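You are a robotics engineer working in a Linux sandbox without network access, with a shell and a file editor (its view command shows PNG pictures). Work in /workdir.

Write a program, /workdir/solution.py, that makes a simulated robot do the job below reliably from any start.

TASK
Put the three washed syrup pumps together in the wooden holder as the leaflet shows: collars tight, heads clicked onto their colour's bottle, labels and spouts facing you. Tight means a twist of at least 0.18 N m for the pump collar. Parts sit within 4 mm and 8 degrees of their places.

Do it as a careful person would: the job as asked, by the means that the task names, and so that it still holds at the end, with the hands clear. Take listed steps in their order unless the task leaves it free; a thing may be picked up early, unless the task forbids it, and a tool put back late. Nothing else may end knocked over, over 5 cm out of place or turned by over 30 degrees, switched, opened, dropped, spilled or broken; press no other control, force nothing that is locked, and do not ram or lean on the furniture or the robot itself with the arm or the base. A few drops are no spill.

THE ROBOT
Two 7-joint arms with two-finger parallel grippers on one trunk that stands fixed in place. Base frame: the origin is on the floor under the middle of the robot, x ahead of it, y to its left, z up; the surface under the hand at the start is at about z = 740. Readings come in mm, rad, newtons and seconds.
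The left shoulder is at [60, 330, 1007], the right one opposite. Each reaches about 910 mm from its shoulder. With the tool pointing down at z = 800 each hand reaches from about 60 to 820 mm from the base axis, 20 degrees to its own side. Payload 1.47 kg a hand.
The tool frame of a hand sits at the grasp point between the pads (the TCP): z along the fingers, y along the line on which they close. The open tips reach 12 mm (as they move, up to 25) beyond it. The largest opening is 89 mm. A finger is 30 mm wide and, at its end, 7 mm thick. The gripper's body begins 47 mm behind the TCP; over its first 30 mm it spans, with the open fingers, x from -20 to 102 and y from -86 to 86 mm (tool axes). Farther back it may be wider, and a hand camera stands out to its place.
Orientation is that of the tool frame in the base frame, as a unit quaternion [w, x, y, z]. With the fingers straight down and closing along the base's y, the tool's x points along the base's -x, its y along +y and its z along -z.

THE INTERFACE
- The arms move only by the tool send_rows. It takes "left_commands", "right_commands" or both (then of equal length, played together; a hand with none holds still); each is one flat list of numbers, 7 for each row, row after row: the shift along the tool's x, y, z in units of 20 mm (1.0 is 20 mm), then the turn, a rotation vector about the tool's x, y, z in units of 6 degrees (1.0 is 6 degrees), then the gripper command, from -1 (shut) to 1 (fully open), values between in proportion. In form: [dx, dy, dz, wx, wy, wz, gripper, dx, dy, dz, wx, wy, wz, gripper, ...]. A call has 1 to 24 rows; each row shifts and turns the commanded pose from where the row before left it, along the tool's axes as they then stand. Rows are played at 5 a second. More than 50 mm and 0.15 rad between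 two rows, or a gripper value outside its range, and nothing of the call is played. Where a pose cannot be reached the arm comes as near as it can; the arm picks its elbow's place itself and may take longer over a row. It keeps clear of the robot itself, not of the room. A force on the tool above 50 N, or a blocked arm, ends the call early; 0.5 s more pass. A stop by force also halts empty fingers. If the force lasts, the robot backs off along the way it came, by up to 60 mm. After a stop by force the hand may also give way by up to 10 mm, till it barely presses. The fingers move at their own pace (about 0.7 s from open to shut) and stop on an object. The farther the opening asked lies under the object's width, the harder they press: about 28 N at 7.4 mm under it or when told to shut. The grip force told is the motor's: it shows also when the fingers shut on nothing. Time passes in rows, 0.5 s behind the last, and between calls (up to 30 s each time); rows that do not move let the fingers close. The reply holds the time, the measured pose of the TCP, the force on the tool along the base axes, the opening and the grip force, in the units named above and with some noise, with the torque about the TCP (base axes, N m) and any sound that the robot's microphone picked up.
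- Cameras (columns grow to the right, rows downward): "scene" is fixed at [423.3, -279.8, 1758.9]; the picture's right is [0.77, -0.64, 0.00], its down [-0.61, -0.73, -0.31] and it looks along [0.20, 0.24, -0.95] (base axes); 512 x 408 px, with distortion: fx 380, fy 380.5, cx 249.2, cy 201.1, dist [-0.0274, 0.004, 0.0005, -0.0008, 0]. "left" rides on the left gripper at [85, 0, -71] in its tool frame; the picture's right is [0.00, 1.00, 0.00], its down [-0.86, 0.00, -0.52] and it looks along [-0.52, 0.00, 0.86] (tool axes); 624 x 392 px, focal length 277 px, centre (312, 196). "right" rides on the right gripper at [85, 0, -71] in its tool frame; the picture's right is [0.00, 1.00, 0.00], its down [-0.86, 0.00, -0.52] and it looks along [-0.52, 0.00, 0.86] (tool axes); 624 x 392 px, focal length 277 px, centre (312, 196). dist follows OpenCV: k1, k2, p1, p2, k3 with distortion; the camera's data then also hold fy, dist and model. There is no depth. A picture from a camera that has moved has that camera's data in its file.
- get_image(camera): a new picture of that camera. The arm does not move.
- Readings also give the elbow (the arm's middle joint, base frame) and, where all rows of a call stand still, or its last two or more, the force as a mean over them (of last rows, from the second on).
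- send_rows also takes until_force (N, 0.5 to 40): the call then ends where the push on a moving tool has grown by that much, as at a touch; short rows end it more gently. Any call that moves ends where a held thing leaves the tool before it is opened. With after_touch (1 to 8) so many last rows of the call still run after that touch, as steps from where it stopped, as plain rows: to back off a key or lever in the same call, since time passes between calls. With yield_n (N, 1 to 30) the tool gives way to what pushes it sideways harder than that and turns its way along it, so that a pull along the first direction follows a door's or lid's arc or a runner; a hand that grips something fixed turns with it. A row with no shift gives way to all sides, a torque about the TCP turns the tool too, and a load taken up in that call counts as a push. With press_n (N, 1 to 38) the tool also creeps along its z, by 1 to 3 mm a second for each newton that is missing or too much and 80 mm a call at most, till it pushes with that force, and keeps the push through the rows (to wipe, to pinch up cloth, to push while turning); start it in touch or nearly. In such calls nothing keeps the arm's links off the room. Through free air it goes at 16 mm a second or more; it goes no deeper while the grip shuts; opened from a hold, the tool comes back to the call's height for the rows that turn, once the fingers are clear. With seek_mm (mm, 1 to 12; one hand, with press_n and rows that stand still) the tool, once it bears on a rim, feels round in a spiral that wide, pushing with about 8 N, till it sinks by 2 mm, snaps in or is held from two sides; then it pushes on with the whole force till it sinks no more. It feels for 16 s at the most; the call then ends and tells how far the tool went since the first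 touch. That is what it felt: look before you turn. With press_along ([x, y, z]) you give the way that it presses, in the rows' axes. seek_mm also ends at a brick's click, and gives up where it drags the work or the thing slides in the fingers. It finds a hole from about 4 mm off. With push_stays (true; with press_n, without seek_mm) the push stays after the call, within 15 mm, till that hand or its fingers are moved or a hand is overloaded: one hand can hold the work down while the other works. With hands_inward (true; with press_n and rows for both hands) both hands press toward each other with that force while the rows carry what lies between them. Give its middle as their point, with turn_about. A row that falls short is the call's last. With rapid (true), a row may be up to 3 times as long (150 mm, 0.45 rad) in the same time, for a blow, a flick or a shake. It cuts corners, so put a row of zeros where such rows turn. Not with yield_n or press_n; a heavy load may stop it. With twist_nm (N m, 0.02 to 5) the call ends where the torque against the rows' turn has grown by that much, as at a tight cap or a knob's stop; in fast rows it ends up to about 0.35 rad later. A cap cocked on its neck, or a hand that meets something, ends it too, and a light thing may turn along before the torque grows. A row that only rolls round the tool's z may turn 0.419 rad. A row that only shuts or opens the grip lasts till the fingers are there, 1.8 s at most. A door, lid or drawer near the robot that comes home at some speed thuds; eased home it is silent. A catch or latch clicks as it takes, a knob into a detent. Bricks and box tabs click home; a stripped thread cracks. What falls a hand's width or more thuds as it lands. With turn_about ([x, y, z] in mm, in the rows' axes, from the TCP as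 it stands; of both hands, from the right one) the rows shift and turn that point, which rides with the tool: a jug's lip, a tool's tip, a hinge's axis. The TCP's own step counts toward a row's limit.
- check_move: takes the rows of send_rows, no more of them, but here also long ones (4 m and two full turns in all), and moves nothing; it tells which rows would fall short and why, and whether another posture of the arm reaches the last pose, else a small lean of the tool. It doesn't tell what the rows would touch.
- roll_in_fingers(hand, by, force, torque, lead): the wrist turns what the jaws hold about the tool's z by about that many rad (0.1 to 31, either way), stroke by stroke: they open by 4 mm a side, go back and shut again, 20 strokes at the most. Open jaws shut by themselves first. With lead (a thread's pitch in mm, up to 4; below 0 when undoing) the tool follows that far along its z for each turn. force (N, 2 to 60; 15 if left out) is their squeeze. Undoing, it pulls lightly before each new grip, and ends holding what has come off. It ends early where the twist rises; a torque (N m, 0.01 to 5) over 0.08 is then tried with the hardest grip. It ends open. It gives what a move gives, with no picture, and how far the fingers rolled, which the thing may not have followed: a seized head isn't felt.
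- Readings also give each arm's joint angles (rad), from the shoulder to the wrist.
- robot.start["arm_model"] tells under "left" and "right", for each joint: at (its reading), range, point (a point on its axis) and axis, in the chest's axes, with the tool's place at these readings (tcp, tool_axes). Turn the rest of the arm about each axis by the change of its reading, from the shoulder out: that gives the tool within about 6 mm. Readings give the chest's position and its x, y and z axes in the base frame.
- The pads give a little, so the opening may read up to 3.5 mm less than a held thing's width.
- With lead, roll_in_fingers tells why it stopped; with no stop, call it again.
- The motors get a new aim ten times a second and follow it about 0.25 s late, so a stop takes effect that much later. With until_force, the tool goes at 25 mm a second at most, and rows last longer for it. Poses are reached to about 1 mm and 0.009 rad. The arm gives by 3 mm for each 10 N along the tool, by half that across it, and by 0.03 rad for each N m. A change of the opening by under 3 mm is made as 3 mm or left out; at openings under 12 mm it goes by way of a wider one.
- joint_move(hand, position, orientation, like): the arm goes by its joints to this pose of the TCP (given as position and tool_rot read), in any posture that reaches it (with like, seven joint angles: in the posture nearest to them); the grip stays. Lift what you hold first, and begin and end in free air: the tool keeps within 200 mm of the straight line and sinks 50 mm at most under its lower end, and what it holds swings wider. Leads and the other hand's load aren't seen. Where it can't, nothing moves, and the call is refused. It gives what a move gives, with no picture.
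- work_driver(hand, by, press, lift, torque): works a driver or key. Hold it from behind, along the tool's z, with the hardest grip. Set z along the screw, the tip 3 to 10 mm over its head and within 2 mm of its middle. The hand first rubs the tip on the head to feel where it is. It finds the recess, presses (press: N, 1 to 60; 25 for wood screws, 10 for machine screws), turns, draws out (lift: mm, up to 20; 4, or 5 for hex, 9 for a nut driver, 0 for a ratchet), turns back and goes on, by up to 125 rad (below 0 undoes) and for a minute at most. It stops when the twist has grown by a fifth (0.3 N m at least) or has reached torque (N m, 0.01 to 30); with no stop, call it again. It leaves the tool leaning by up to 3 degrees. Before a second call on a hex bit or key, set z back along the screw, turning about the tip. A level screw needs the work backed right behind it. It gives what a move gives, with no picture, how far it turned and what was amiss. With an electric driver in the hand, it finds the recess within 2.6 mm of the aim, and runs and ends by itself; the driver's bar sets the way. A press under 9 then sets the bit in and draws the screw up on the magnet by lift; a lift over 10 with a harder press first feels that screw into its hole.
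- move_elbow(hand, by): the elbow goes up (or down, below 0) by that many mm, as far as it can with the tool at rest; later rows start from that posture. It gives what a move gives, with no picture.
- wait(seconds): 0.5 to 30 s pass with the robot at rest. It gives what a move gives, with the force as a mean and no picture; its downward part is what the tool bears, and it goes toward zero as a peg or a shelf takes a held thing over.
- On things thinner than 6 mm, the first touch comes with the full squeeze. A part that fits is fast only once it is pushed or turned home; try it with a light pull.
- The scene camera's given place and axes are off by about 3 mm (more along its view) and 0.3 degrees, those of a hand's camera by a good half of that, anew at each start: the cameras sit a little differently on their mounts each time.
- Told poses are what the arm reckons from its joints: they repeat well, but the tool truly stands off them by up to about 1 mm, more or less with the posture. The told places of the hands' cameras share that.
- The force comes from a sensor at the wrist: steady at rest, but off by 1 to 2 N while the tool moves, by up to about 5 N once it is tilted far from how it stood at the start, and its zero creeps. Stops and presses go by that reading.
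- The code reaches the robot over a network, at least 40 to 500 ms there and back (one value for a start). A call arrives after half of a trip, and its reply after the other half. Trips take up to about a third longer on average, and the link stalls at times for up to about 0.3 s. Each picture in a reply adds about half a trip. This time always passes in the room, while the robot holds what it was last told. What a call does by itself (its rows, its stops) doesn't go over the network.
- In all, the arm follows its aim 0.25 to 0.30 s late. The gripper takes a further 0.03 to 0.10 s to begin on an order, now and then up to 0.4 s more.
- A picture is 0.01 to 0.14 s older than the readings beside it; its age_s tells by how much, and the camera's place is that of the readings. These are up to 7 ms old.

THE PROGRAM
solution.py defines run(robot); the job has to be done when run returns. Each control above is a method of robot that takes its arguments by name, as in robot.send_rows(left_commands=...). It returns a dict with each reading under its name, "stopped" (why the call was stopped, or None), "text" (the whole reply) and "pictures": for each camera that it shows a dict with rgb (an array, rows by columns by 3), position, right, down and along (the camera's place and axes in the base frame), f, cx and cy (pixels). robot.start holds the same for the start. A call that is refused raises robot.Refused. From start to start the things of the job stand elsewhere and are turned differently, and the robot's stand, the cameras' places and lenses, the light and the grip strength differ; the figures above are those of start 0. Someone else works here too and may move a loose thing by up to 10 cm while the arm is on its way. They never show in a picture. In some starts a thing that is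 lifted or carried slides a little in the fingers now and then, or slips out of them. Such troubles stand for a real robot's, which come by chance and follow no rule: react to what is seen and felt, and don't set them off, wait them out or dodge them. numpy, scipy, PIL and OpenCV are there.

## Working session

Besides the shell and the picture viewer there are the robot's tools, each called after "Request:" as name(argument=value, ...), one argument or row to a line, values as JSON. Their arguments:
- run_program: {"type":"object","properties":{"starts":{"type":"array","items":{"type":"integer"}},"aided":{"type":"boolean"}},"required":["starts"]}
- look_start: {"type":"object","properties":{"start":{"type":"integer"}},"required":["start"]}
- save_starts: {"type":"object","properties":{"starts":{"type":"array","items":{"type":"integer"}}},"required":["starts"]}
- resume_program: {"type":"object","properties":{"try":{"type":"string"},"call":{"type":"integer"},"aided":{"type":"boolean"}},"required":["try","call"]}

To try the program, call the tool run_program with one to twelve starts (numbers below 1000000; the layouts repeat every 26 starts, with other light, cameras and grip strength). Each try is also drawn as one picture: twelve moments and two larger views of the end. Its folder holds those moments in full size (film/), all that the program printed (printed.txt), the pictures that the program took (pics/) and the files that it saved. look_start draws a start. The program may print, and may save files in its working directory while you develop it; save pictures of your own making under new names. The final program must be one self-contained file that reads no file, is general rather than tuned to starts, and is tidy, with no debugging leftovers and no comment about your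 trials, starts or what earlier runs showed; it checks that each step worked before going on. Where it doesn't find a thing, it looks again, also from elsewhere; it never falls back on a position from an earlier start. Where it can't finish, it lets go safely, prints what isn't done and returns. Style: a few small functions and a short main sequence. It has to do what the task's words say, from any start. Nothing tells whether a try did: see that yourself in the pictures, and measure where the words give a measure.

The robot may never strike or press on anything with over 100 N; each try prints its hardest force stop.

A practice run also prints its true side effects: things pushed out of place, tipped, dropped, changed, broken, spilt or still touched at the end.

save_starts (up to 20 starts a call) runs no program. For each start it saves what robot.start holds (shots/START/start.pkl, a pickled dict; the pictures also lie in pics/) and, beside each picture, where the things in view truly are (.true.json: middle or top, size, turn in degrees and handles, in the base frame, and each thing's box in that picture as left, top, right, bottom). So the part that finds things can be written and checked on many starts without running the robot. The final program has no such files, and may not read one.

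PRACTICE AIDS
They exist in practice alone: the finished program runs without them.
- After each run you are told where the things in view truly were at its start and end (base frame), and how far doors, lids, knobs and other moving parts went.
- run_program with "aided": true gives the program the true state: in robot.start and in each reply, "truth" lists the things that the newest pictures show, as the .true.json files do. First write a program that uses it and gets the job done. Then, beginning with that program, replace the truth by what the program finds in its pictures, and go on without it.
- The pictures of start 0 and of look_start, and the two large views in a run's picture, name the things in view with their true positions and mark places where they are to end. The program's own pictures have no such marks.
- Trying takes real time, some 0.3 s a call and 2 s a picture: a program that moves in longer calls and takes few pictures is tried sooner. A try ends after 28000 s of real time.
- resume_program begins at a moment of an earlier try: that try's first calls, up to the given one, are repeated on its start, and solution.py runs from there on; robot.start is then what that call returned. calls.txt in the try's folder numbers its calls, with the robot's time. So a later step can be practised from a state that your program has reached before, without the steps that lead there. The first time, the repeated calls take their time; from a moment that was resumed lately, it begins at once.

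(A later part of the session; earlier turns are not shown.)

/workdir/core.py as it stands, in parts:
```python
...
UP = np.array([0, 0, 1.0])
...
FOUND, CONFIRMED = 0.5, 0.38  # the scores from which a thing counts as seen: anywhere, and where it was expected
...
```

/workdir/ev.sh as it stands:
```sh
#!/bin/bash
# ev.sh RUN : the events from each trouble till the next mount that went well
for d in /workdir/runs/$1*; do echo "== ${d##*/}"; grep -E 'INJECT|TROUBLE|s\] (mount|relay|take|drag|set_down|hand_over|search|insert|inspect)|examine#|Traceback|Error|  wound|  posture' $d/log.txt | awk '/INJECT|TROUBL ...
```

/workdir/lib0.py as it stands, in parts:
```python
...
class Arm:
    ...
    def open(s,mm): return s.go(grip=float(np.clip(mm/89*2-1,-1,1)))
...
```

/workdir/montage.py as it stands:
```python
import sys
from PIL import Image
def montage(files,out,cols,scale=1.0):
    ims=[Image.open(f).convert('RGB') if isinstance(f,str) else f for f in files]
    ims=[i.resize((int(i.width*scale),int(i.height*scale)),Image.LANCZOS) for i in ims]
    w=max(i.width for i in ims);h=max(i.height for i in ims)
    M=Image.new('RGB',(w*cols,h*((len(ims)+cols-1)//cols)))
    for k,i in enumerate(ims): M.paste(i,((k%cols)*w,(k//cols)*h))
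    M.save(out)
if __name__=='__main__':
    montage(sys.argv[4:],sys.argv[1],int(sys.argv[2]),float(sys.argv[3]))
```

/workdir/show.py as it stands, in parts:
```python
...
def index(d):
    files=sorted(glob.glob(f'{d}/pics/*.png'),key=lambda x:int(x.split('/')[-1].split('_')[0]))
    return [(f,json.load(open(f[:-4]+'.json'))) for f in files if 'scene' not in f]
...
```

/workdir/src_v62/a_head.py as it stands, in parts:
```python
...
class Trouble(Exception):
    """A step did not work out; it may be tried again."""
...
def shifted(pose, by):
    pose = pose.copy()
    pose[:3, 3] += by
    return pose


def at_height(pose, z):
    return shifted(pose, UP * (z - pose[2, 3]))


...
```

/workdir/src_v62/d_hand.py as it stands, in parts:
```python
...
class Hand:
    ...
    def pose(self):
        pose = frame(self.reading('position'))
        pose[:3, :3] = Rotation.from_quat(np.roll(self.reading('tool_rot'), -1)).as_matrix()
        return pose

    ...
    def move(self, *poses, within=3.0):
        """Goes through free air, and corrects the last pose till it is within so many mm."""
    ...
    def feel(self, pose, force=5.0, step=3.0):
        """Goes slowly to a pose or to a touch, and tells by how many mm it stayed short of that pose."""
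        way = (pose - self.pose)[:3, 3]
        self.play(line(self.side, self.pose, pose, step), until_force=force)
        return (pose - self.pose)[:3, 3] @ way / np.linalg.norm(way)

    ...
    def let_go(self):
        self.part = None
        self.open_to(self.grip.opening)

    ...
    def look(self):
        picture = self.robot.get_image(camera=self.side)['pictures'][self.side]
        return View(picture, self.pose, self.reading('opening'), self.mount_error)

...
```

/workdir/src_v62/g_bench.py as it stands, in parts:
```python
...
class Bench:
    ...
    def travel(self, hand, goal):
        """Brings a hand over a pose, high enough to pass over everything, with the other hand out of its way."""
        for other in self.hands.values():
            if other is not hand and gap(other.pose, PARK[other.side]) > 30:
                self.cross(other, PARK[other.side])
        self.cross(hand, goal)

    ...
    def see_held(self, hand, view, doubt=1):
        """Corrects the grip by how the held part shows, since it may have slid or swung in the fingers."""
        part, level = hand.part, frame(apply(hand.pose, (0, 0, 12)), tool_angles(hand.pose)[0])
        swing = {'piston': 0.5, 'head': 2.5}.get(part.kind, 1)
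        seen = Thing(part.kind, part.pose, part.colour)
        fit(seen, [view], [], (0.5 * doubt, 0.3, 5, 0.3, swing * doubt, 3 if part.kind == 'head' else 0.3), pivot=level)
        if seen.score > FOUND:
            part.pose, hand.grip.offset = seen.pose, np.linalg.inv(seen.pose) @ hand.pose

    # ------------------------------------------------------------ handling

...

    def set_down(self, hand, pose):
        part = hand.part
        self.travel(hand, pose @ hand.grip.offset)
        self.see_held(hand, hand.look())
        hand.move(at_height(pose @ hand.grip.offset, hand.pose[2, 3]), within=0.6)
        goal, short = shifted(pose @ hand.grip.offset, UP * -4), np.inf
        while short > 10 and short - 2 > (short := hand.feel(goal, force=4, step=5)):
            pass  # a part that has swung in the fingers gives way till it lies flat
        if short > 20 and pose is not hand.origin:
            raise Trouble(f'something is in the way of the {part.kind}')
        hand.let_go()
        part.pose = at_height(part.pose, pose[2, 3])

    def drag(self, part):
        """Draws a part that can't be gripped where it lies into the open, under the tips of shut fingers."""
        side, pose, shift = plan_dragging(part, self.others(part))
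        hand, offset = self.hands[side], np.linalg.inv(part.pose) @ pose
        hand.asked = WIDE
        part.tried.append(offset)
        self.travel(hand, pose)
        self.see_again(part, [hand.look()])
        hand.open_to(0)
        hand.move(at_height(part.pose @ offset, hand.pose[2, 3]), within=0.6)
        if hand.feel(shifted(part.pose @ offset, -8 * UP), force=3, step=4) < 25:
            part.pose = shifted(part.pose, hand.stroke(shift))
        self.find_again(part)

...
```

```bash
cd /workdir && awk -F'[][ ]' '($2>=249 && $2<=274) || ($2>=366 && $2<=375) || ($2>=100 && $2<=107)' runs/063_start515/log.txt | grep -v -E 'wound|match_from' | cut -c1-170; ./ev.sh 063_start515 120 100 | grep -v -E 'wound|posture' | tail -n +23
```

```text
[100 222s]   fit#18 take bottle 0.80 top [ 680.1 -248.9  866. ] d [0.2 0.1 0.2] r [ 0.  -0.  -0.4] tilt 0.1 yaw -112
[100 222s]   fit#19 take bottle 0.83 top [ 680.  -248.9  866. ] d [-0.1  0.  -0. ] r [ 0.  0. -0.] tilt 0.1 yaw -112
[102 228s]   feel [ 680.  -248.9  832.8] err [ 0.4  0.3 -0. ] F [0.1 0.4 0.5] op 68.9 [68. -0.  0.]
[103 229s]   open 0 -> 50.3 [ 679.8 -249.2  833. ] F [0.1 0.4 0.5]
[104 230s] insert green
[105 233s]    ! stopped in row 10 (right hand): the held thing left the tool heard: thud
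[105 233s] TROUBLE the bottle slipped out of the fingers
[106 235s]   open 69 -> 69.2 [ 584.4 -301.2  986.7] F [0.2 0.4 0.3]
[106 235s] survey
[249 586s]   examine#65 bottle guess [ 764.4 -171.2  765.2] -> [ 764.5 -171.3  765.3] merit 0.63 edge 0.85 tilt 90 views 5
[249 586s]   hints 0.61@[ 764. -171.  765.] 0.61@[ 764. -171.  765.] 0.58@[ 764. -171.  765.] 0.54@[ 742. -169.  765.] 0.34@[ 763. -194.  795.]
[249 586s] mount bottle:green@[ 701.9 -164.1  764.6]
[249 586s] relay bottle:green@[ 701.9 -164.1  764.6] [ 549.5 -339.2  744. ]
[249 586s] take bottle:green@[ 701.9 -164.1  764.6] grip(right,w49,o69,c14)
[251 610s]   fit#66 take bottle 0.61 top [ 830.9 -178.8  765.9] d [ 3.8 -0.3  0.4] r [-0.3 -0.2 -0.2] tilt 89.3 yaw -97
[252 615s]   feel [ 738.8 -166.4  830.2] err [ 0.4 -0.5 -0.7] F [0.9 1.4 1.3] op 68.9 [173. -21.   1.]
[253 615s]   fit#67 take bottle 0.57 top [ 830.3 -178.   767.2] d [-0.6  0.8  1. ] r [-0.5 -0.3  0.4] tilt 88.9 yaw -96
[253 615s]   fit#68 take bottle 0.58 top [ 830.9 -178.3  767.6] d [ 0.6 -0.3  0.5] r [-0.3 -0.1 -0.1] tilt 88.7 yaw -96
[257 622s]   feel [ 738.4 -167.4  776.8] err [-0.5  0.4 -0.3] F [0.9 1.3 1.3] op 68.9 [174. -21.   2.]
[258 624s]   open 0 -> 50.3 [ 737.9 -167.   776.6] F [0.8 1.3 1.4]
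[259 625s] set_down right [443.  100.6 764.6]
[262 633s]   fit#69 see_held bottle 0.22 top [317.8 101.2 917.7] d [ 0.4  0.1 -4.1] r [0.1 0.4 0. ] tilt 89.6 yaw 90
[264 640s]    ! touch 
[264 640s]   feel [410.5 100.5 771.7] err [ 0.2 -0.1 64.3] F [-0.3 -0.2  0.3] op 50.0 [  0. -20.   1.]
[265 641s]    ! touch 
[265 641s]   feel [410.5 100.5 771.7] err [ 0.3  0.1 64.2] F [-0.6  0.1 -0.3] op 50.0 [  0. -20.   1.]
[265 641s] TROUBLE something is in the way of the bottle
[265 641s] set_down right [ 705.7 -164.1  764.8]
[268 648s]   fit#70 see_held bottle 0.37 top [ 830.8 -180.5  927.8] d [-0.6  0.1  2. ] r [-0.  -0.9 -0.1] tilt 89.7 yaw -97
[270 652s]    ! touch 
[270 652s]   feel [ 737.9 -167.4  772.6] err [ -0.8   0.9 151.9] F [0.3 1.3 1.5] op 50.0 [174. -21.   2.]
[271 653s]    ! touch 
[271 653s]   feel [ 737.9 -167.4  772.6] err [ -1.2   0.7 151.6] F [0.8 1.4 1.1] op 50.0 [174. -21.   2.]
[272 654s]    ! None heard: thud
[272 654s]   open 69 -> 68.9 [ 737.4 -166.8  924. ] F [0.9 1.3 1.2]
[272 654s] survey
[369 923s]   fit#96 see_held bottle 0.73 top [ 430.8   -0.7 1018.3] d [ 0.9 -0.6 -0.2] r [1.4 0.5 0.2] tilt 0.5 yaw 179
[369 923s] set_down right [ 405.  -174.2  740. ]
[371 926s]   fit#97 see_held bottle 0.70 top [ 404.9 -174.1 1019. ] d [-0.3  0.  -0. ] r [ 0.3 -0.1  0.1] tilt 0.6 yaw -156
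[373 932s]    ! stopped in row 18 (right hand): the held thing left the tool 
[373 932s] TROUBLE the bottle slipped out of the fingers
[374 933s]   open 69 -> 69.2 [ 406.  -174.2  899.1] F [0.4 0.8 0.4]
[374 933s] survey
369 set_down right [ 405. -174 740. ]
373 TROUBLE the bottle slipped out of the fingers
406 search bottle None
418 examine#112 bottle [492 -94 765] merit 0.58 edge 0.70 tilt 90
418 search head green
440 examine#113 head [427 5 752] merit 0.59 edge 0.62 tilt 0
440 drag bottle:green@[ 450 -141 765]
464 examine#115 bottle [482 -77 765] merit 0.62 edge 0.71 tilt 90
464 take bottle:green@[ 440 -125. 765] grip(left,w49,o69,c32)
476 hand_over
490 set_down right [ 405. -174 740. ]
509 examine#122 bottle [ 403 -172 803] merit 0.59 edge 0.67 tilt 0
509 take bottle:green@[ 403 -172 740] grip(right,w49,o69,c3)
 ok
```

```bash
cd /workdir && python - <<'E'
p='src/g_bench.py';s=open(p).read()
s=s.replace('''        """Corrects the grip by how the held part shows, since it may have slid or swung in the fingers."""
''','''        """Corrects the grip by how the held part shows, since it may have slid or swung. Tells whether it showed."""
''')
s=s.replace('''            part.pose, hand.grip.offset = seen.pose, np.linalg.inv(seen.pose) @ hand.pose
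''','''            part.pose, hand.grip.offset = seen.pose, np.linalg.inv(seen.pose) @ hand.pose
        return seen.score > FOUND
''')
old=s[s.index('    def set_down(self, hand, pose):'):s.index('    def drag(self, part):')]
new='''    def set_down(self, hand, pose):
        part = hand.part
        self.travel(hand, pose @ hand.grip.offset)
        well_held = self.see_held(hand, hand.look())
        hand.move(at_height(pose @ hand.grip.offset, hand.pose[2, 3]), within=0.6)
        goal, short = shifted(pose @ hand.grip.offset, UP * -4), np.inf
        while short > 10 and short - 2 > (short := hand.feel(goal, force=4, step=5)):
            pass  # a part that has swung in the fingers gives way till it lies flat
        if short > 20 and well_held and pose is not hand.origin:
            raise Trouble(f'something is in the way of the {part.kind}')
        hand.let_go()
        part.pose, part.lost = at_height(part.pose, pose[2, 3]), short > 20
        if part.lost:
            raise Trouble(f'the {part.kind} came down too soon')

'''
s=s.replace(old,new)
open(p,'w').write(s)
E
./build.sh; python -c "import core"; grep -h 'see_held' runs/06[23]*/log.txt | awk '{k=$5; s=$6; n[k]++; if(s<0.5) b[k]++} END{for(k in n) print k,n[k],b[k]+0}'
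```

```text
barrel 30 0
piston 27 0
head 52 0
bottle 58 4
collar 41 0
```

Request:
run_program(
  starts=[518,519,520,521,522,523],
)

```text
start 518: the program ran to its end; ended at 1652 s after 704 calls; force stops 0; side effects: none; picture: runs/064_start518/film.png
truly, at the start (base frame, mm): vanilla pump bottle middle [683.0, 227.0, 803.0], turned 66.0 degrees; pump barrel middle [704.0, -117.0, 816.0], turned -100.0 degrees; pump piston middle [412.0, -251.0, 776.0], turned -57.0 degrees; cherry pump bottle middle [662.0, 70.0, 803.0], turned -152.0 degrees; pump barrel middle [695.0, -166.0, 816.0], turned -100.0 degrees; pump piston middle [439.0, -292.0, 776.0], turned -57.0 degrees; mint pump bottle middle [753.0, -11.0, 803.0], turned -106.0 degrees; pump barrel middle [686.0, -215.0, 816.0], turned -100.0 degrees; pump piston middle [467.0, -334.0, 776.0], turned -57.0 degrees; pump collar middle [603.0, 229.0, 753.0], turned 17.0 degrees; yellow pump head middle [473.0, 97.0, 752.0], turned -83.0 degrees; pump collar middle [426.0, 19.0, 753.0], turned -164.0 degrees; red pump head middle [674.0, 362.0, 752.0], turned -71.0 degrees; pump collar middle [832.0, 245.0, 753.0], turned -105.0 degrees; green pump head middle [444.0, -58.0, 752.0], turned -143.0 degrees; drying stand middle [695.0, -166.0, 805.0], turned -100.0 degrees
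truly, at the end (base frame, mm): vanilla pump bottle middle [551.0, 40.0, 807.0], turned -90.0 degrees; pump piston middle [550.0, -140.0, 881.0], turned -38.0 degrees; cherry pump bottle middle [550.0, -49.0, 807.0], turned -90.0 degrees; pump piston middle [550.0, -49.0, 881.0], turned -15.0 degrees; mint pump bottle middle [550.0, -140.0, 807.0], turned -89.0 degrees; pump piston middle [551.0, 40.0, 881.0], turned -2.0 degrees; pump collar middle [551.0, 40.0, 868.0], turned -16.0 degrees; yellow pump head middle [533.0, 40.0, 913.0], turned -90.0 degrees; pump collar middle [550.0, -49.0, 868.0], turned 163.0 degrees; red pump head middle [532.0, -49.0, 914.0], turned -90.0 degrees; pump collar middle [550.0, -140.0, 868.0], turned -166.0 degrees; green pump head middle [532.0, -140.0, 913.0], turned -90.0 degrees; piston holder middle [439.0, -292.0, 752.0], turned -57.0 degrees
Setback: the bottle slipped out of the fingers.

start 519: the program ran to its end; ended at 1152 s after 505 calls; force stops 0; side effects: none; picture: runs/064_start519/film.png
truly, at the start (base frame, mm): vanilla pump bottle middle [883.0, 0.0, 803.0], turned 90.0 degrees; pump barrel middle [664.0, -388.0, 816.0], turned -65.0 degrees; pump piston middle [448.0, -443.0, 776.0], turned -86.0 degrees; cherry pump bottle middle [701.0, -182.0, 803.0], turned 30.0 degrees; pump barrel middle [684.0, -433.0, 816.0], turned -65.0 degrees; pump piston middle [452.0, -493.0, 776.0], turned -86.0 degrees; mint pump bottle middle [389.0, -9.0, 803.0], turned 25.0 degrees; pump barrel middle [705.0, -479.0, 816.0], turned -65.0 degrees; pump piston middle [455.0, -543.0, 776.0], turned -86.0 degrees; pump collar middle [680.0, 146.0, 753.0], turned -42.0 degrees; yellow pump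 head middle [421.0, 67.0, 752.0], turned -83.0 degrees; pump collar middle [604.0, -103.0, 753.0], turned 121.0 degrees; red pump head middle [522.0, 112.0, 752.0], turned -96.0 degrees; pump collar middle [683.0, -293.0, 753.0], turned -33.0 degrees; green pump head middle [633.0, -27.0, 752.0], turned 60.0 degrees; peg board middle [530.0, -20.0, 756.0], turned -90.0 degrees
truly, at the end (base frame, mm): vanilla pump bottle middle [550.0, -210.0, 807.0], turned -89.0 degrees; cherry pump bottle middle [550.0, -299.0, 807.0], turned -90.0 degrees; mint pump bottle middle [551.0, -390.0, 807.0], turned -90.0 degrees; pump collar middle [550.0, -210.0, 868.0], turned -105.0 degrees; yellow pump head middle [532.0, -209.0, 913.0], turned -89.0 degrees; pump collar middle [550.0, -299.0, 868.0], turned 95.0 degrees; red pump head middle [532.0, -300.0, 914.0], turned -89.0 degrees; pump collar middle [551.0, -390.0, 868.0], turned 26.0 degrees; green pump head middle [531.0, -390.0, 913.0], turned -89.0 degrees; piston holder middle [452.0, -493.0, 752.0], turned -86.0 degrees

start 520: the program ran to its end; ended at 1597 s after 634 calls; force stops 0; side effects: none; picture: runs/064_start520/film.png
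truly, at the start (base frame, mm): vanilla pump bottle middle [654.0, -138.0, 803.0], turned 105.0 degrees; pump barrel middle [668.0, -249.0, 816.0], turned -54.0 degrees; pump piston middle [438.0, -284.0, 776.0], turned -96.0 degrees; cherry pump bottle middle [629.0, 150.0, 803.0], turned -42.0 degrees; pump barrel middle [698.0, -290.0, 816.0], turned -54.0 degrees; pump piston middle [432.0, -334.0, 776.0], turned -96.0 degrees; mint pump bottle middle [689.0, 259.0, 803.0], turned -112.0 degrees; pump barrel middle [727.0, -330.0, 816.0], turned -54.0 degrees; pump piston middle [427.0, -384.0, 776.0], turned -96.0 degrees; pump collar middle [689.0, 44.0, 753.0], turned 91.0 degrees; yellow pump head middle [706.0, -42.0, 752.0], turned -115.0 degrees; pump collar middle [464.0, -106.0, 753.0], turned 165.0 degrees; red pump head middle [510.0, 346.0, 752.0], turned -153.0 degrees; pump collar middle [620.0, 302.0, 753.0], turned -83.0 degrees; green pump head middle [749.0, 104.0, 752.0], turned 159.0 degrees; peg board middle [530.0, 180.0, 756.0], turned -90.0 degrees
truly, at the end (base frame, mm): vanilla pump bottle middle [550.0, -10.0, 807.0], turned -89.0 degrees; pump piston middle [550.0, -100.0, 881.0], turned -76.0 degrees; cherry pump bottle middle [550.0, -100.0, 807.0], turned -90.0 degrees; pump piston middle [550.0, -10.0, 881.0], turned -113.0 degrees; mint pump bottle middle [550.0, -189.0, 807.0], turned -90.0 degrees; pump collar middle [550.0, -189.0, 868.0], turned 37.0 degrees; yellow pump head middle [532.0, -10.0, 914.0], turned -90.0 degrees; pump collar middle [550.0, -100.0, 868.0], turned 41.0 degrees; red pump head middle [533.0, -100.0, 914.0], turned -88.0 degrees; pump collar middle [550.0, -10.0, 868.0], turned -130.0 degrees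; green pump head middle [532.0, -189.0, 915.0], turned -90.0 degrees; piston holder middle [432.0, -334.0, 752.0], turned -96.0 degrees
Setback: the collar is not where it was.

start 521: the program ran to its end; ended at 2262 s after 876 calls; force stops 0; side effects: none; picture: runs/064_start521/film.png
truly, at the start (base frame, mm): vanilla pump bottle middle [641.0, 156.0, 803.0], turned -133.0 degrees; pump barrel middle [667.0, -193.0, 816.0], turned -53.0 degrees; pump piston middle [447.0, -319.0, 776.0], turned -126.0 degrees; cherry pump bottle middle [377.0, 112.0, 803.0], turned -131.0 degrees; pump barrel middle [698.0, -233.0, 816.0], turned -53.0 degrees; pump piston middle [418.0, -360.0, 776.0], turned -126.0 degrees; mint pump bottle middle [760.0, -57.0, 803.0], turned -153.0 degrees; pump barrel middle [728.0, -273.0, 816.0], turned -53.0 degrees; pump piston middle [389.0, -400.0, 776.0], turned -126.0 degrees; pump collar middle [427.0, -68.0, 753.0], turned 52.0 degrees; yellow pump head middle [801.0, 207.0, 752.0], turned 50.0 degrees; pump collar middle [656.0, 44.0, 753.0], turned -20.0 degrees; red pump head middle [755.0, 66.0, 752.0], turned -162.0 degrees; pump collar middle [512.0, 319.0, 753.0], turned 65.0 degrees; green pump head middle [736.0, 266.0, 752.0], turned 89.0 degrees; peg board middle [530.0, 130.0, 756.0], turned -90.0 degrees
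truly, at the end (base frame, mm): vanilla pump bottle middle [550.0, -60.0, 807.0], turned -90.0 degrees; cherry pump bottle middle [551.0, -149.0, 807.0], turned -90.0 degrees; mint pump bottle middle [550.0, -239.0, 807.0], turned -89.0 degrees; pump collar middle [551.0, -149.0, 868.0], turned 26.0 degrees; yellow pump head middle [532.0, -60.0, 914.0], turned -88.0 degrees; pump collar middle [550.0, -239.0, 868.0], turned -71.0 degrees; red pump head middle [532.0, -149.0, 912.0], turned -90.0 degrees; pump collar middle [550.0, -60.0, 868.0], turned -3.0 degrees; green pump head middle [533.0, -240.0, 914.0], turned -91.0 degrees; piston holder middle [418.0, -360.0, 752.0], turned -126.0 degrees
Setback: the bottle slipped out of the fingers.
Setback: the head slipped out of the fingers.

start 522: the program ran to its end; ended at 1274 s after 543 calls; force stops 0; side effects: none; picture: runs/064_start522/film.png
truly, at the start (base frame, mm): vanilla pump bottle middle [768.0, 217.0, 803.0], turned -137.0 degrees; pump barrel middle [661.0, -363.0, 816.0], turned -91.0 degrees; pump piston middle [535.0, -466.0, 776.0], turned -81.0 degrees; cherry pump bottle middle [813.0, 128.0, 803.0], turned -82.0 degrees; pump barrel middle [661.0, -413.0, 816.0], turned -91.0 degrees; pump piston middle [543.0, -516.0, 776.0], turned -81.0 degrees; mint pump bottle middle [669.0, -44.0, 803.0], turned -77.0 degrees; pump barrel middle [660.0, -463.0, 816.0], turned -91.0 degrees; pump piston middle [551.0, -565.0, 776.0], turned -81.0 degrees; pump collar middle [410.0, -176.0, 753.0], turned -153.0 degrees; yellow pump head middle [432.0, 72.0, 752.0], turned -28.0 degrees; pump collar middle [600.0, 94.0, 753.0], turned 12.0 degrees; red pump head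 middle [620.0, 231.0, 752.0], turned 133.0 degrees; pump collar middle [685.0, -214.0, 753.0], turned 78.0 degrees; green pump head middle [782.0, 17.0, 752.0], turned 15.0 degrees; peg board middle [530.0, 80.0, 756.0], turned -90.0 degrees
truly, at the end (base frame, mm): vanilla pump bottle middle [550.0, -110.0, 807.0], turned -89.0 degrees; pump piston middle [550.0, -291.0, 881.0], turned -21.0 degrees; cherry pump bottle middle [550.0, -200.0, 807.0], turned -89.0 degrees; pump piston middle [550.0, -200.0, 881.0], turned -22.0 degrees; mint pump bottle middle [550.0, -290.0, 807.0], turned -90.0 degrees; pump piston middle [550.0, -110.0, 881.0], turned -19.0 degrees; pump collar middle [550.0, -110.0, 868.0], turned -179.0 degrees; yellow pump head middle [532.0, -110.0, 914.0], turned -90.0 degrees; pump collar middle [550.0, -200.0, 868.0], turned -1.0 degrees; red pump head middle [532.0, -200.0, 914.0], turned -90.0 degrees; pump collar middle [550.0, -290.0, 868.0], turned 28.0 degrees; green pump head middle [530.0, -290.0, 913.0], turned -90.0 degrees; piston holder middle [543.0, -516.0, 752.0], turned -81.0 degrees

start 523: the program ran to its end; ended at 1359 s after 600 calls; force stops 0; side effects: none; picture: runs/064_start523/film.png
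truly, at the start (base frame, mm): vanilla pump bottle middle [734.0, 2.0, 803.0], turned 152.0 degrees; pump barrel middle [705.0, -320.0, 816.0], turned -118.0 degrees; pump piston middle [455.0, -403.0, 776.0], turned -79.0 degrees; cherry pump bottle middle [638.0, 48.0, 803.0], turned -37.0 degrees; pump barrel middle [682.0, -364.0, 816.0], turned -118.0 degrees; pump piston middle [464.0, -453.0, 776.0], turned -79.0 degrees; mint pump bottle middle [581.0, 297.0, 803.0], turned -129.0 degrees; pump barrel middle [658.0, -408.0, 816.0], turned -118.0 degrees; pump collar middle [402.0, 106.0, 753.0], turned -60.0 degrees; yellow pump head middle [461.0, -87.0, 752.0], turned 48.0 degrees; pump collar middle [751.0, 248.0, 753.0], turned 87.0 degrees; red pump head middle [657.0, -83.0, 752.0], turned -100.0 degrees; pump collar middle [635.0, 192.0, 753.0], turned 162.0 degrees; green pump head middle [471.0, -189.0, 752.0], turned 103.0 degrees; peg board middle [530.0, 80.0, 756.0], turned -90.0 degrees; drying stand middle [682.0, -364.0, 805.0], turned -118.0 degrees
truly, at the end (base frame, mm): vanilla pump bottle middle [550.0, -110.0, 807.0], turned -89.0 degrees; pump piston middle [549.0, -289.0, 881.0], turned -62.0 degrees; cherry pump bottle middle [551.0, -200.0, 807.0], turned -90.0 degrees; pump piston middle [551.0, -200.0, 881.0], turned -39.0 degrees; mint pump bottle middle [550.0, -289.0, 807.0], turned -89.0 degrees; pump piston middle [550.0, -110.0, 881.0], turned -19.0 degrees; pump collar middle [550.0, -110.0, 868.0], turned -92.0 degrees; yellow pump head middle [532.0, -110.0, 914.0], turned -89.0 degrees; pump collar middle [550.0, -289.0, 868.0], turned 2.0 degrees; red pump head middle [532.0, -200.0, 914.0], turned -90.0 degrees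; pump collar middle [551.0, -200.0, 868.0], turned 96.0 degrees; green pump head middle [531.0, -289.0, 914.0], turned -91.0 degrees; piston holder middle [464.0, -453.0, 752.0], turned -79.0 degrees
```

```bash
cd /workdir; grep -l Traceback runs/0[4-6]*/log.txt | tr '\n' ' '; echo '["bottle","barrel","piston","collar","head"]' > inject.json; rm -rf src_v64; cp -r src src_v64
```

```text
runs/042_start17/log.txt runs/043_start13/log.txt runs/044_start17/log.txt runs/045_start13/log.txt runs/046_start17/log.txt runs/049_start14/log.txt runs/050_start14/log.txt runs/051_start14/log.txt runs/052_start18/log.txt runs/053_start18/log.txt runs/054_start23/log.txt runs/055_start414/log.txt runs/056_start414/log.txt 
```

Request:
run_program(
  starts=[524,525,526,527,529,530],
)

```text
start 524: the program ran to its end; ended at 2342 s after 952 calls; force stops 0; side effects: none; picture: runs/065_start524/film.png
truly, at the start (base frame, mm): vanilla pump bottle middle [464.0, 40.0, 803.0], turned 108.0 degrees; pump barrel middle [729.0, -170.0, 816.0], turned -70.0 degrees; pump piston middle [575.0, -267.0, 776.0], turned -117.0 degrees; cherry pump bottle middle [683.0, 274.0, 803.0], turned -70.0 degrees; pump barrel middle [746.0, -217.0, 816.0], turned -70.0 degrees; pump piston middle [552.0, -312.0, 776.0], turned -117.0 degrees; mint pump bottle middle [390.0, 129.0, 803.0], turned -48.0 degrees; pump barrel middle [764.0, -264.0, 816.0], turned -70.0 degrees; pump piston middle [529.0, -356.0, 776.0], turned -117.0 degrees; pump collar middle [698.0, -39.0, 753.0], turned 18.0 degrees; yellow pump head middle [515.0, -134.0, 752.0], turned 84.0 degrees; pump collar middle [782.0, -17.0, 753.0], turned 8.0 degrees; red pump head middle [530.0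, 324.0, 752.0], turned 177.0 degrees; pump collar middle [760.0, 189.0, 753.0], turned -145.0 degrees; green pump head middle [853.0, 242.0, 752.0], turned 122.0 degrees; piston holder middle [552.0, -312.0, 752.0], turned -117.0 degrees
truly, at the end (base frame, mm): vanilla pump bottle middle [600.0, 40.0, 807.0], turned -90.0 degrees; pump piston middle [599.0, 40.0, 881.0], turned -68.0 degrees; cherry pump bottle middle [601.0, -50.0, 807.0], turned -90.0 degrees; pump piston middle [600.0, -50.0, 881.0], turned -106.0 degrees; mint pump bottle middle [600.0, -140.0, 807.0], turned -88.0 degrees; pump collar middle [601.0, -50.0, 868.0], turned -6.0 degrees; yellow pump head middle [581.0, 40.0, 914.0], turned -89.0 degrees; pump collar middle [600.0, -140.0, 868.0], turned 6.0 degrees; red pump head middle [580.0, -50.0, 913.0], turned -90.0 degrees; pump collar middle [600.0, 40.0, 868.0], turned -143.0 degrees; green pump head middle [582.0, -140.0, 914.0], turned -90.0 degrees
Setback: the bottle slipped out of the fingers.
Setback: the barrel slipped out of the fingers.
Setback: the piston slipped out of the fingers.
Setback: the collar slipped out of the fingers.
Setback: the head slipped out of the fingers.

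start 525: the program ran to its end; ended at 2420 s after 975 calls; force stops 0; side effects: none; picture: runs/065_start525/film.png
truly, at the start (base frame, mm): vanilla pump bottle middle [309.0, -141.0, 803.0], turned -23.0 degrees; pump barrel middle [739.0, -279.0, 816.0], turned -105.0 degrees; pump piston middle [600.0, -472.0, 776.0], turned -89.0 degrees; cherry pump bottle middle [792.0, 107.0, 803.0], turned 4.0 degrees; pump barrel middle [726.0, -328.0, 816.0], turned -105.0 degrees; pump piston middle [601.0, -522.0, 776.0], turned -89.0 degrees; mint pump bottle middle [653.0, -45.0, 803.0], turned -131.0 degrees; pump barrel middle [713.0, -376.0, 816.0], turned -105.0 degrees; pump piston middle [602.0, -572.0, 776.0], turned -89.0 degrees; pump collar middle [720.0, 83.0, 753.0], turned 99.0 degrees; yellow pump head middle [440.0, -126.0, 752.0], turned 154.0 degrees; pump collar middle [717.0, -195.0, 753.0], turned -74.0 degrees; red pump head middle [793.0, 212.0, 752.0], turned 136.0 degrees; pump collar middle [545.0, 213.0, 753.0], turned 39.0 degrees; green pump head middle [629.0, 221.0, 752.0], turned 171.0 degrees; peg board middle [530.0, 80.0, 756.0], turned -90.0 degrees
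truly, at the end (base frame, mm): vanilla pump bottle middle [550.0, -110.0, 807.0], turned -90.0 degrees; cherry pump bottle middle [550.0, -200.0, 807.0], turned -89.0 degrees; mint pump bottle middle [550.0, -290.0, 807.0], turned -89.0 degrees; pump piston middle [550.0, -110.0, 881.0], turned -21.0 degrees; pump collar middle [550.0, -200.0, 868.0], turned 125.0 degrees; yellow pump head middle [533.0, -110.0, 914.0], turned -88.0 degrees; pump collar middle [550.0, -290.0, 868.0], turned -178.0 degrees; red pump head middle [532.0, -199.0, 914.0], turned -90.0 degrees; pump collar middle [550.0, -110.0, 868.0], turned 28.0 degrees; green pump head middle [532.0, -290.0, 914.0], turned -89.0 degrees; piston holder middle [601.0, -522.0, 752.0], turned -89.0 degrees
Setback: the bottle slipped out of the fingers.
Setback: the barrel slipped out of the fingers.
Setback: the piston slipped out of the fingers.
Setback: the collar slipped out of the fingers.
Setback: the head slipped out of the fingers.

start 526: the program ran to its end; ended at 4089 s after 1782 calls; force stops 0; side effects: sy head on the floor; picture: runs/065_start526/film.png
truly, at the start (base frame, mm): vanilla pump bottle middle [454.0, -14.0, 803.0], turned 93.0 degrees; pump barrel middle [719.0, -117.0, 816.0], turned -53.0 degrees; pump piston middle [487.0, -225.0, 776.0], turned -91.0 degrees; cherry pump bottle middle [730.0, 139.0, 803.0], turned -44.0 degrees; pump barrel middle [750.0, -157.0, 816.0], turned -53.0 degrees; pump piston middle [486.0, -275.0, 776.0], turned -91.0 degrees; mint pump bottle middle [601.0, 381.0, 803.0], turned -101.0 degrees; pump barrel middle [780.0, -197.0, 816.0], turned -53.0 degrees; pump piston middle [486.0, -325.0, 776.0], turned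 -91.0 degrees; pump collar middle [814.0, 156.0, 753.0], turned 140.0 degrees; yellow pump head middle [483.0, 158.0, 752.0], turned 18.0 degrees; pump collar middle [711.0, 51.0, 753.0], turned 175.0 degrees; red pump head middle [740.0, 339.0, 752.0], turned 101.0 degrees; pump collar middle [805.0, 42.0, 753.0], turned -25.0 degrees; green pump head middle [765.0, 270.0, 752.0], turned -12.0 degrees; piston holder middle [486.0, -275.0, 752.0], turned -91.0 degrees
truly, at the end (base frame, mm): vanilla pump bottle middle [600.0, 40.0, 807.0], turned -89.0 degrees; pump piston middle [601.0, -49.0, 881.0], turned -81.0 degrees; cherry pump bottle middle [601.0, -49.0, 807.0], turned -90.0 degrees; pump piston middle [600.0, 40.0, 881.0], turned -58.0 degrees; mint pump bottle middle [600.0, -140.0, 807.0], turned -89.0 degrees; pump collar middle [601.0, -49.0, 868.0], turned 91.0 degrees; pump collar middle [600.0, 40.0, 868.0], turned 117.0 degrees; red pump head middle [583.0, -49.0, 913.0], turned -90.0 degrees; pump collar middle [600.0, -140.0, 868.0], turned -51.0 degrees; green pump head middle [583.0, -140.0, 914.0], turned -90.0 degrees; piston holder middle [487.0, -275.0, 752.0], turned -91.0 degrees
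Setback: the bottle slipped out of the fingers.
Setback: the bottle slipped out of the fingers.
Setback: the barrel slipped out of the fingers.
Setback: the piston slipped out of the fingers.
Setback: the collar slipped out of the fingers.
Setback: the head slipped out of the fingers.
Setback: the head slipped out of the fingers.
Setback: a head is not to be seen.
Setback: a head is not to be seen.
Setback: a head is not to be seen.
Setback: a head is not to be seen.
Setback: a head is not to be seen.
Setback: a head is not to be seen.
Setback: a head is not to be seen.
Not done: the yellow pump lacks its head.

start 527: the program ran to its end; ended at 1912 s after 861 calls; force stops 0; side effects: none; picture: runs/065_start527/film.png
truly, at the start (base frame, mm): vanilla pump bottle middle [794.0, 278.0, 803.0], turned -60.0 degrees; pump barrel middle [692.0, -184.0, 816.0], turned -72.0 degrees; pump piston middle [562.0, -342.0, 776.0], turned -102.0 degrees; cherry pump bottle middle [576.0, 333.0, 803.0], turned 8.0 degrees; pump barrel middle [708.0, -231.0, 816.0], turned -72.0 degrees; pump piston middle [551.0, -391.0, 776.0], turned -102.0 degrees; mint pump bottle middle [436.0, 62.0, 803.0], turned -162.0 degrees; pump barrel middle [723.0, -279.0, 816.0], turned -72.0 degrees; pump piston middle [541.0, -440.0, 776.0], turned -102.0 degrees; pump collar middle [612.0, 226.0, 753.0], turned -166.0 degrees; yellow pump head middle [461.0, 274.0, 752.0], turned -125.0 degrees; pump collar middle [753.0, -100.0, 753.0], turned 168.0 degrees; red pump head middle [436.0, 163.0, 752.0], turned -157.0 degrees; pump collar middle [617.0, -70.0, 753.0], turned 73.0 degrees; green pump head middle [685.0, 103.0, 752.0], turned 113.0 degrees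; peg board middle [513.0, 186.0, 756.0], turned -93.0 degrees
truly, at the end (base frame, mm): 
Setback: the collar slipped out of the fingers.
Setback: the bottle slipped out of the fingers.
Setback: the bottle slipped out of the fingers.
Setback: the fingers met something on their way to the bottle.
Setback: the bottle came down too soon.
Setback: the barrel slipped out of the fingers.
Setback: there is no way to take the barrel.
Setback: there is no way to take the barrel.
Setback: there is no way to take the barrel.
Setback: there is no way to take the barrel.
Setback: there is no way to take the barrel.

start 529: the program ran to its end; ended at 2890 s after 1212 calls; force stops 1, the hardest at 50 N; side effects: none; picture: runs/065_start529/film.png
truly, at the start (base frame, mm): vanilla pump bottle middle [676.0, -169.0, 803.0], turned 16.0 degrees; pump barrel middle [694.0, -271.0, 816.0], turned -69.0 degrees; pump piston middle [472.0, -351.0, 776.0], turned -81.0 degrees; cherry pump bottle middle [700.0, -57.0, 803.0], turned 30.0 degrees; pump barrel middle [712.0, -317.0, 816.0], turned -69.0 degrees; pump piston middle [479.0, -401.0, 776.0], turned -81.0 degrees; mint pump bottle middle [658.0, 223.0, 803.0], turned 107.0 degrees; pump barrel middle [730.0, -364.0, 816.0], turned -69.0 degrees; pump piston middle [487.0, -450.0, 776.0], turned -81.0 degrees; pump collar middle [850.0, 185.0, 753.0], turned 102.0 degrees; yellow pump head middle [475.0, -149.0, 752.0], turned -54.0 degrees; pump collar middle [622.0, -47.0, 753.0], turned 63.0 degrees; red pump head middle [416.0, 21.0, 754.0], turned 85.0 degrees; pump collar middle [451.0, 272.0, 753.0], turned -111.0 degrees; green pump head middle [444.0, -53.0, 752.0], turned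 123.0 degrees; peg board middle [458.0, 103.0, 756.0], turned -113.0 degrees
truly, at the end (base frame, mm): vanilla pump bottle middle [550.0, -60.0, 807.0], turned -89.0 degrees; pump piston middle [551.0, -239.0, 881.0], turned -144.0 degrees; cherry pump bottle middle [550.0, -150.0, 807.0], turned -89.0 degrees; pump piston middle [550.0, -149.0, 881.0], turned -17.0 degrees; mint pump bottle middle [550.0, -240.0, 807.0], turned -89.0 degrees; pump collar middle [550.0, -150.0, 868.0], turned -23.0 degrees; yellow pump head middle [532.0, -59.0, 914.0], turned -92.0 degrees; pump collar middle [550.0, -240.0, 868.0], turned 80.0 degrees; red pump head middle [532.0, -149.0, 914.0], turned -89.0 degrees; pump collar middle [550.0, -60.0, 868.0], turned -178.0 degrees; green pump head middle [533.0, -239.0, 913.0], turned -90.0 degrees; piston holder middle [480.0, -401.0, 752.0], turned -81.0 degrees
Setback: the holder is not to be seen.
Setback: the holder is not to be seen.
Setback: the bottle slipped out of the fingers.
Setback: the bottle came down too soon.
Setback: the barrel slipped out of the fingers.
Setback: the piston slipped out of the fingers.
Setback: the fingers missed the piston.
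Setback: the piston is not where it was.
Setback: the head slipped out of the fingers.

start 530: the program ran to its end; ended at 3834 s after 1295 calls; force stops 0; side effects: none; picture: runs/065_start530/film.png
truly, at the start (base frame, mm): vanilla pump bottle middle [453.0, -67.0, 803.0], turned 89.0 degrees; pump barrel middle [782.0, -317.0, 816.0], turned -108.0 degrees; pump piston middle [504.0, -436.0, 776.0], turned -57.0 degrees; cherry pump bottle middle [812.0, -164.0, 803.0], turned 126.0 degrees; pump barrel middle [766.0, -364.0, 816.0], turned -108.0 degrees; pump piston middle [532.0, -477.0, 776.0], turned -57.0 degrees; mint pump bottle middle [509.0, -164.0, 803.0], turned 172.0 degrees; pump barrel middle [750.0, -412.0, 816.0], turned -108.0 degrees; pump piston middle [560.0, -519.0, 776.0], turned -57.0 degrees; pump collar middle [763.0, 183.0, 753.0], turned -110.0 degrees; yellow pump head middle [670.0, -43.0, 752.0], turned 80.0 degrees; pump collar middle [769.0, -46.0, 753.0], turned -36.0 degrees; red pump head middle [536.0, -67.0, 752.0], turned 17.0 degrees; pump collar middle [442.0, 207.0, 753.0], turned 125.0 degrees; green pump head middle [709.0, -147.0, 752.0], turned 11.0 degrees; peg board middle [580.0, 80.0, 756.0], turned -90.0 degrees
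truly, at the end (base frame, mm): vanilla pump bottle middle [600.0, -109.0, 807.0], turned -90.0 degrees; pump barrel middle [600.0, -109.0, 816.0], turned -123.0 degrees; pump piston middle [728.0, -59.0, 746.0], turned -14.0 degrees; cherry pump bottle middle [600.0, -200.0, 807.0], turned -90.0 degrees; pump barrel middle [600.0, -200.0, 816.0], turned -163.0 degrees; pump piston middle [600.0, -200.0, 881.0], turned -20.0 degrees; mint pump bottle middle [600.0, -290.0, 807.0], turned -90.0 degrees; pump barrel middle [600.0, -291.0, 816.0], turned -105.0 degrees; pump piston middle [600.0, -109.0, 881.0], turned -21.0 degrees; pump collar middle [763.0, 183.0, 753.0], turned -110.0 degrees; yellow pump head middle [407.0, 100.0, 752.0], turned -90.0 degrees; pump collar middle [680.0, 24.0, 753.0], turned -34.0 degrees; red pump head middle [536.0, -67.0, 752.0], turned 17.0 degrees; pump collar middle [442.0, 207.0, 753.0], turned 125.0 degrees; green pump head middle [709.0, -147.0, 752.0], turned 11.0 degrees; piston holder middle [532.0, -477.0, 752.0], turned -57.0 degrees
Setback: the bottle slipped out of the fingers.
Setback: the barrel slipped out of the fingers.
Setback: the barrel does not sit in its place.
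Setback: the piston slipped out of the fingers.
Setback: the piston is not where it was put.
Setback: the piston is not where it was put.
Setback: the piston is not where it was.
Setback: the piston is not where it was.
Setback: the piston is not where it was.
Setback: the fingers missed the piston.
Setback: the piston is not where it was.
Setback: the piston is not where it was.
Setback: the piston is not where it was.
Setback: the piston is not where it was.
Not done: the yellow pump lacks its collar, head.
Not done: the red pump lacks its collar, head.
Not done: the green pump lacks its piston, collar, head.
```

```bash
cd /workdir; head -12 runs/065_start529/log.txt | cut -c1-150; ls runs/065_start529/pics | head -8; cat show.py; cat t_search.py
```

```text
[1 4s]   posture left [ 300.  500. 1080.] [-0.5 -0.6 -0.1  2.3 -0.   1.5  0. ]
[2 7s]   posture right [ 300. -500. 1080.] [-0.5 -0.6 -0.1  2.3 -0.   1.5  0. ]
[2 7s] survey
[27 38s]   find holder NONE
[27 38s] TROUBLE the holder is not to be seen
[28 41s]   posture left [ 300.  500. 1080.] [-0.5 -0.6 -0.1  2.3 -0.   1.5  0. ]
[29 43s]   posture right [ 300. -500. 1080.] [-0.5 -0.6 -0.1  2.3 -0.   1.5  0. ]
[29 43s] survey
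[54 74s]   find holder NONE
[54 74s] TROUBLE the holder is not to be seen
[55 77s]   posture left [ 300.  500. 1080.] [-0.5 -0.6 -0.1  2.3 -0.   1.5  0. ]
[56 79s]   posture right [ 300. -500. 1080.] [-0.5 -0.6 -0.1  2.3 -0.   1.5  0. ]
000_left.json
000_left.png
000_right.json
000_right.png
000_scene.json
000_scene.png
005_left.json
005_left.png
import sys,glob,pickle
from ds import *
from core import *
import montage
import json,functools
@functools.cache
def index(d):
    files=sorted(glob.glob(f'{d}/pics/*.png'),key=lambda x:int(x.split('/')[-1].split('_')[0]))
    return [(f,json.load(open(f[:-4]+'.json'))) for f in files if 'scene' not in f]
def views_of(d,rows):
    V=[];I=index(d);calls=[l.split() for l in open(f'{d}/calls.txt') if l[0].isdigit()];last=int(open(f'{d}/log.txt').read().strip().split('\n[')[-1].split()[0])
    for n,side,cam,tool,op in rows:
        guess=len(I)-1-sum('get_image' in l for l in calls[len(calls)-last+n:]);want=apply(tool,(84.6,0,-70.6))
        k=min(range(len(I)),key=lambda k:np.linalg.norm(np.array(I[k][1]['position'])-want)+50*np.linalg.norm(np.array(I[k][1]['right'])-tool[:3,1])+0.5*abs(k-guess))
        v=View(geo.load(I[k][0]),tool,op,np.eye(4));v.camera=cam;V.append(v)
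    return V
def rundir(run): return sorted(glob.glob(f'/workdir/runs/{run}*'))[-1] if '/' not in run else run
def load(run,k):
    d=rundir(run);f=pickle.load(open(f'{d}/fit{k:03d}.pkl','rb'))
    return f,views_of(d,f['views']),[Thing(k,p) for k,p in f['others']]
if __name__=='__main__':
    ims=[]
    for a in sys.argv[1:]:
        if '_' in a: run=a;continue
        f,V,O=load(run,int(a.rstrip('brwa')));t=Thing(f['kind'],f['before' if 'b' in a else 'after'],None,f['score'])
        if 'r' in a: t.pose=f['before'];fit(t,V,O,f['spread'],f['pivot'])
        for v in (V[-4:] if 'a' in a else V[-1:]): ims.append(overlay(v,t,O,**(dict(size=300,zoom=1) if 'w' in a else {})) or Image.new('RGB',(300,300)))
    montage.montage(ims,'/workdir/v/a.png',min(4,len(ims)))
"""t_search.py RUN N: replays the hints of a search."""
from show import *
import time
np.set_printoptions(precision=0,suppress=True)
d=rundir(sys.argv[1]);kind,colour,things,last,rows,earlier=pickle.load(open(f'{d}/search{sys.argv[2]}.pkl','rb'));V=views_of(d,rows);t0=time.time()
for v,e,(_,g) in zip(V,views_of(d,[e[0] for e in earlier]),earlier): v.compare(e,g)
near=last.get(kind,things[0].pose[:3,3]);out=[]
for g in toned_places(kind,colour,V,things,near):
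    if seen:=nearest_views(V,g.middle,5):
        m,t=match_near(g,seen,things);print(g.middle,'->',t.middle,f'merit {m:.2f} edge {t.score:.2f} tilt {tilt_of(t.pose):.0f}');out.append((m,t,seen))
print(time.time()-t0)
m,t,seen=max(out,key=lambda o:o[0])
montage.montage([overlay(v,t,things) or Image.new('RGB',(300,300)) for v in seen[:4]],'/workdir/v/a.png',4)
```

```bash
cd /workdir && ./ev.sh 065_start526 120 400 | grep -v -E 'wound|posture' | grep -A14 'INJECT drop head' | head -20; grep -A3 -B1 'TROUBLE the head slipped' runs/065_start526/log.txt | cut -c1-140; ./ev.sh 065_start527 120 400 | grep -v -E 'wound|posture' | grep -A9 'INJECT drop barrel'; ./ev.sh 065_start530 120 400 | grep -v -E 'wound|posture' | grep -A32 'INJECT drop piston'
```

```text
968 INJECT drop head [691 315 931]
969 TROUBLE the head slipped out of the fingers
998 search head yellow
1010 examine#203 head [608 -19 875] merit 0.13 edge 0.24 tilt 133
1025 examine#204 head [608 41 901] merit 0.08 edge 0.22 tilt 177
1038 examine#205 head [ 596 -138 853] merit 0.26 edge 0.69 tilt 88
1038 search head red
1053 examine#206 head [646 393 751] merit 0.62 edge 0.66 tilt 179
1083 search head yellow
1097 examine#207 head [602 43 864] merit 0.17 edge 0.57 tilt 83
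1114 examine#208 head [ 584 -131 851] merit 0.19 edge 0.40 tilt 78
1114 take head:red@[646 394 763] grip(left,w17.5,o37.5,c1)
1127 hand_over
1141 set_down right [455. -23 740. ]
1159 examine#215 head [454 -24 751] merit 0.81 edge 0.83 tilt 1
[832 2162s]    ! stopped in row 12 (left hand): the held thing left the tool; heard: thud
[832 2162s] TROUBLE the head slipped out of the fingers
[833 2163s]    ! None heard: thud, thud
[833 2163s]   open 46 -> 46.4 [454.8 127.7 960.2] F [-0.7  1.1 -0.3]
[834 2164s]   open 55.5 -> 55.9 [ 299.5 -498.7 1081.5] F [-1.   1.6  0.7]
--
[968 2450s] INJECT drop head [691.7 315.6 931.3]
[969 2451s] TROUBLE the head slipped out of the fingers
[970 2452s]   open 46 -> 46.0 [661.9 294.8 958.8] F [-1.   0.9 -0.4]
[970 2452s] survey
[979 2464s]   wound left [ 2.4  0.2 -1.9  2.2 -0.1  0.5  0.6]
653 INJECT drop barrel [ 645 -194 897. ]
654 TROUBLE the barrel slipped out of the fingers
681 search barrel None
693 examine#151 barrel [ 604 -171 775] merit 0.78 edge 0.81 tilt 70
693 take barrel@[ 692. -184 753] grip(right,w27,o47,c3)
 ok
713 TROUBLE there is no way to take the barrel
742 drag barrel@[ 653 -203 753]
742 TROUBLE there is no way to take the barrel
771 drag barrel@[ 653 -203 753]
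478 INJECT drop piston [ 600 -109 897. ]
479 TROUBLE the piston slipped out of the fingers
512 search piston None
524 examine#120 piston [634 -4 774. ] merit 0.35 edge 0.37 tilt 23
537 examine#121 piston [650 -0 747] merit 0.44 edge 0.43 tilt 92
544 examine#122 piston [756 -46 746] merit 0.42 edge 0.44 tilt 93
556 examine#123 piston [618 -93. 871] merit 0.22 edge 0.31 tilt 149
556 search head yellow
569 examine#124 head [635 -6 751] merit 0.55 edge 0.74 tilt 179
569 take piston@[621 -14 747] grip(left,w10,o30,c39)
585 set_down left [373. 99 746]
606 examine#129 piston [416. 111 746] merit 0.19 edge 0.28 tilt 93
606 TROUBLE the piston is not where it was put
632 search piston None
638 examine#140 piston [763 -38 753] merit 0.40 edge 0.57 tilt 73
657 examine#141 piston [406 98 752] merit 0.39 edge 0.41 tilt 108
670 examine#142 piston [ 619 -124 885] merit 0.15 edge 0.25 tilt 39
683 examine#143 piston [ 602 -275 851] merit 0.12 edge 0.26 tilt 159
683 search head yellow
698 examine#144 head [389 99 751] merit 0.50 edge 0.53 tilt 179
698 drag piston@[738 -20 745]
738 examine#146 piston [679 13. 769] merit 0.29 edge 0.41 tilt 22
738 TROUBLE the piston is not where it was put
767 search piston None
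781 examine#157 piston [402 100 771] merit 0.30 edge 0.30 tilt 1
788 examine#158 piston [680 27 768] merit 0.48 edge 0.49 tilt 23
801 examine#159 piston [411 102 746] merit 0.34 edge 0.33 tilt 92
809 examine#160 piston [719 -42 771] merit 0.47 edge 0.50 tilt 0
809 search collar None
817 examine#161 collar [681. 22 753] merit 0.58 edge 0.75 tilt 0
817 take piston@[679 39 742] grip(right,w10,o30,c11)
822 TROUBLE the piston is not where it was
852 search piston None
```

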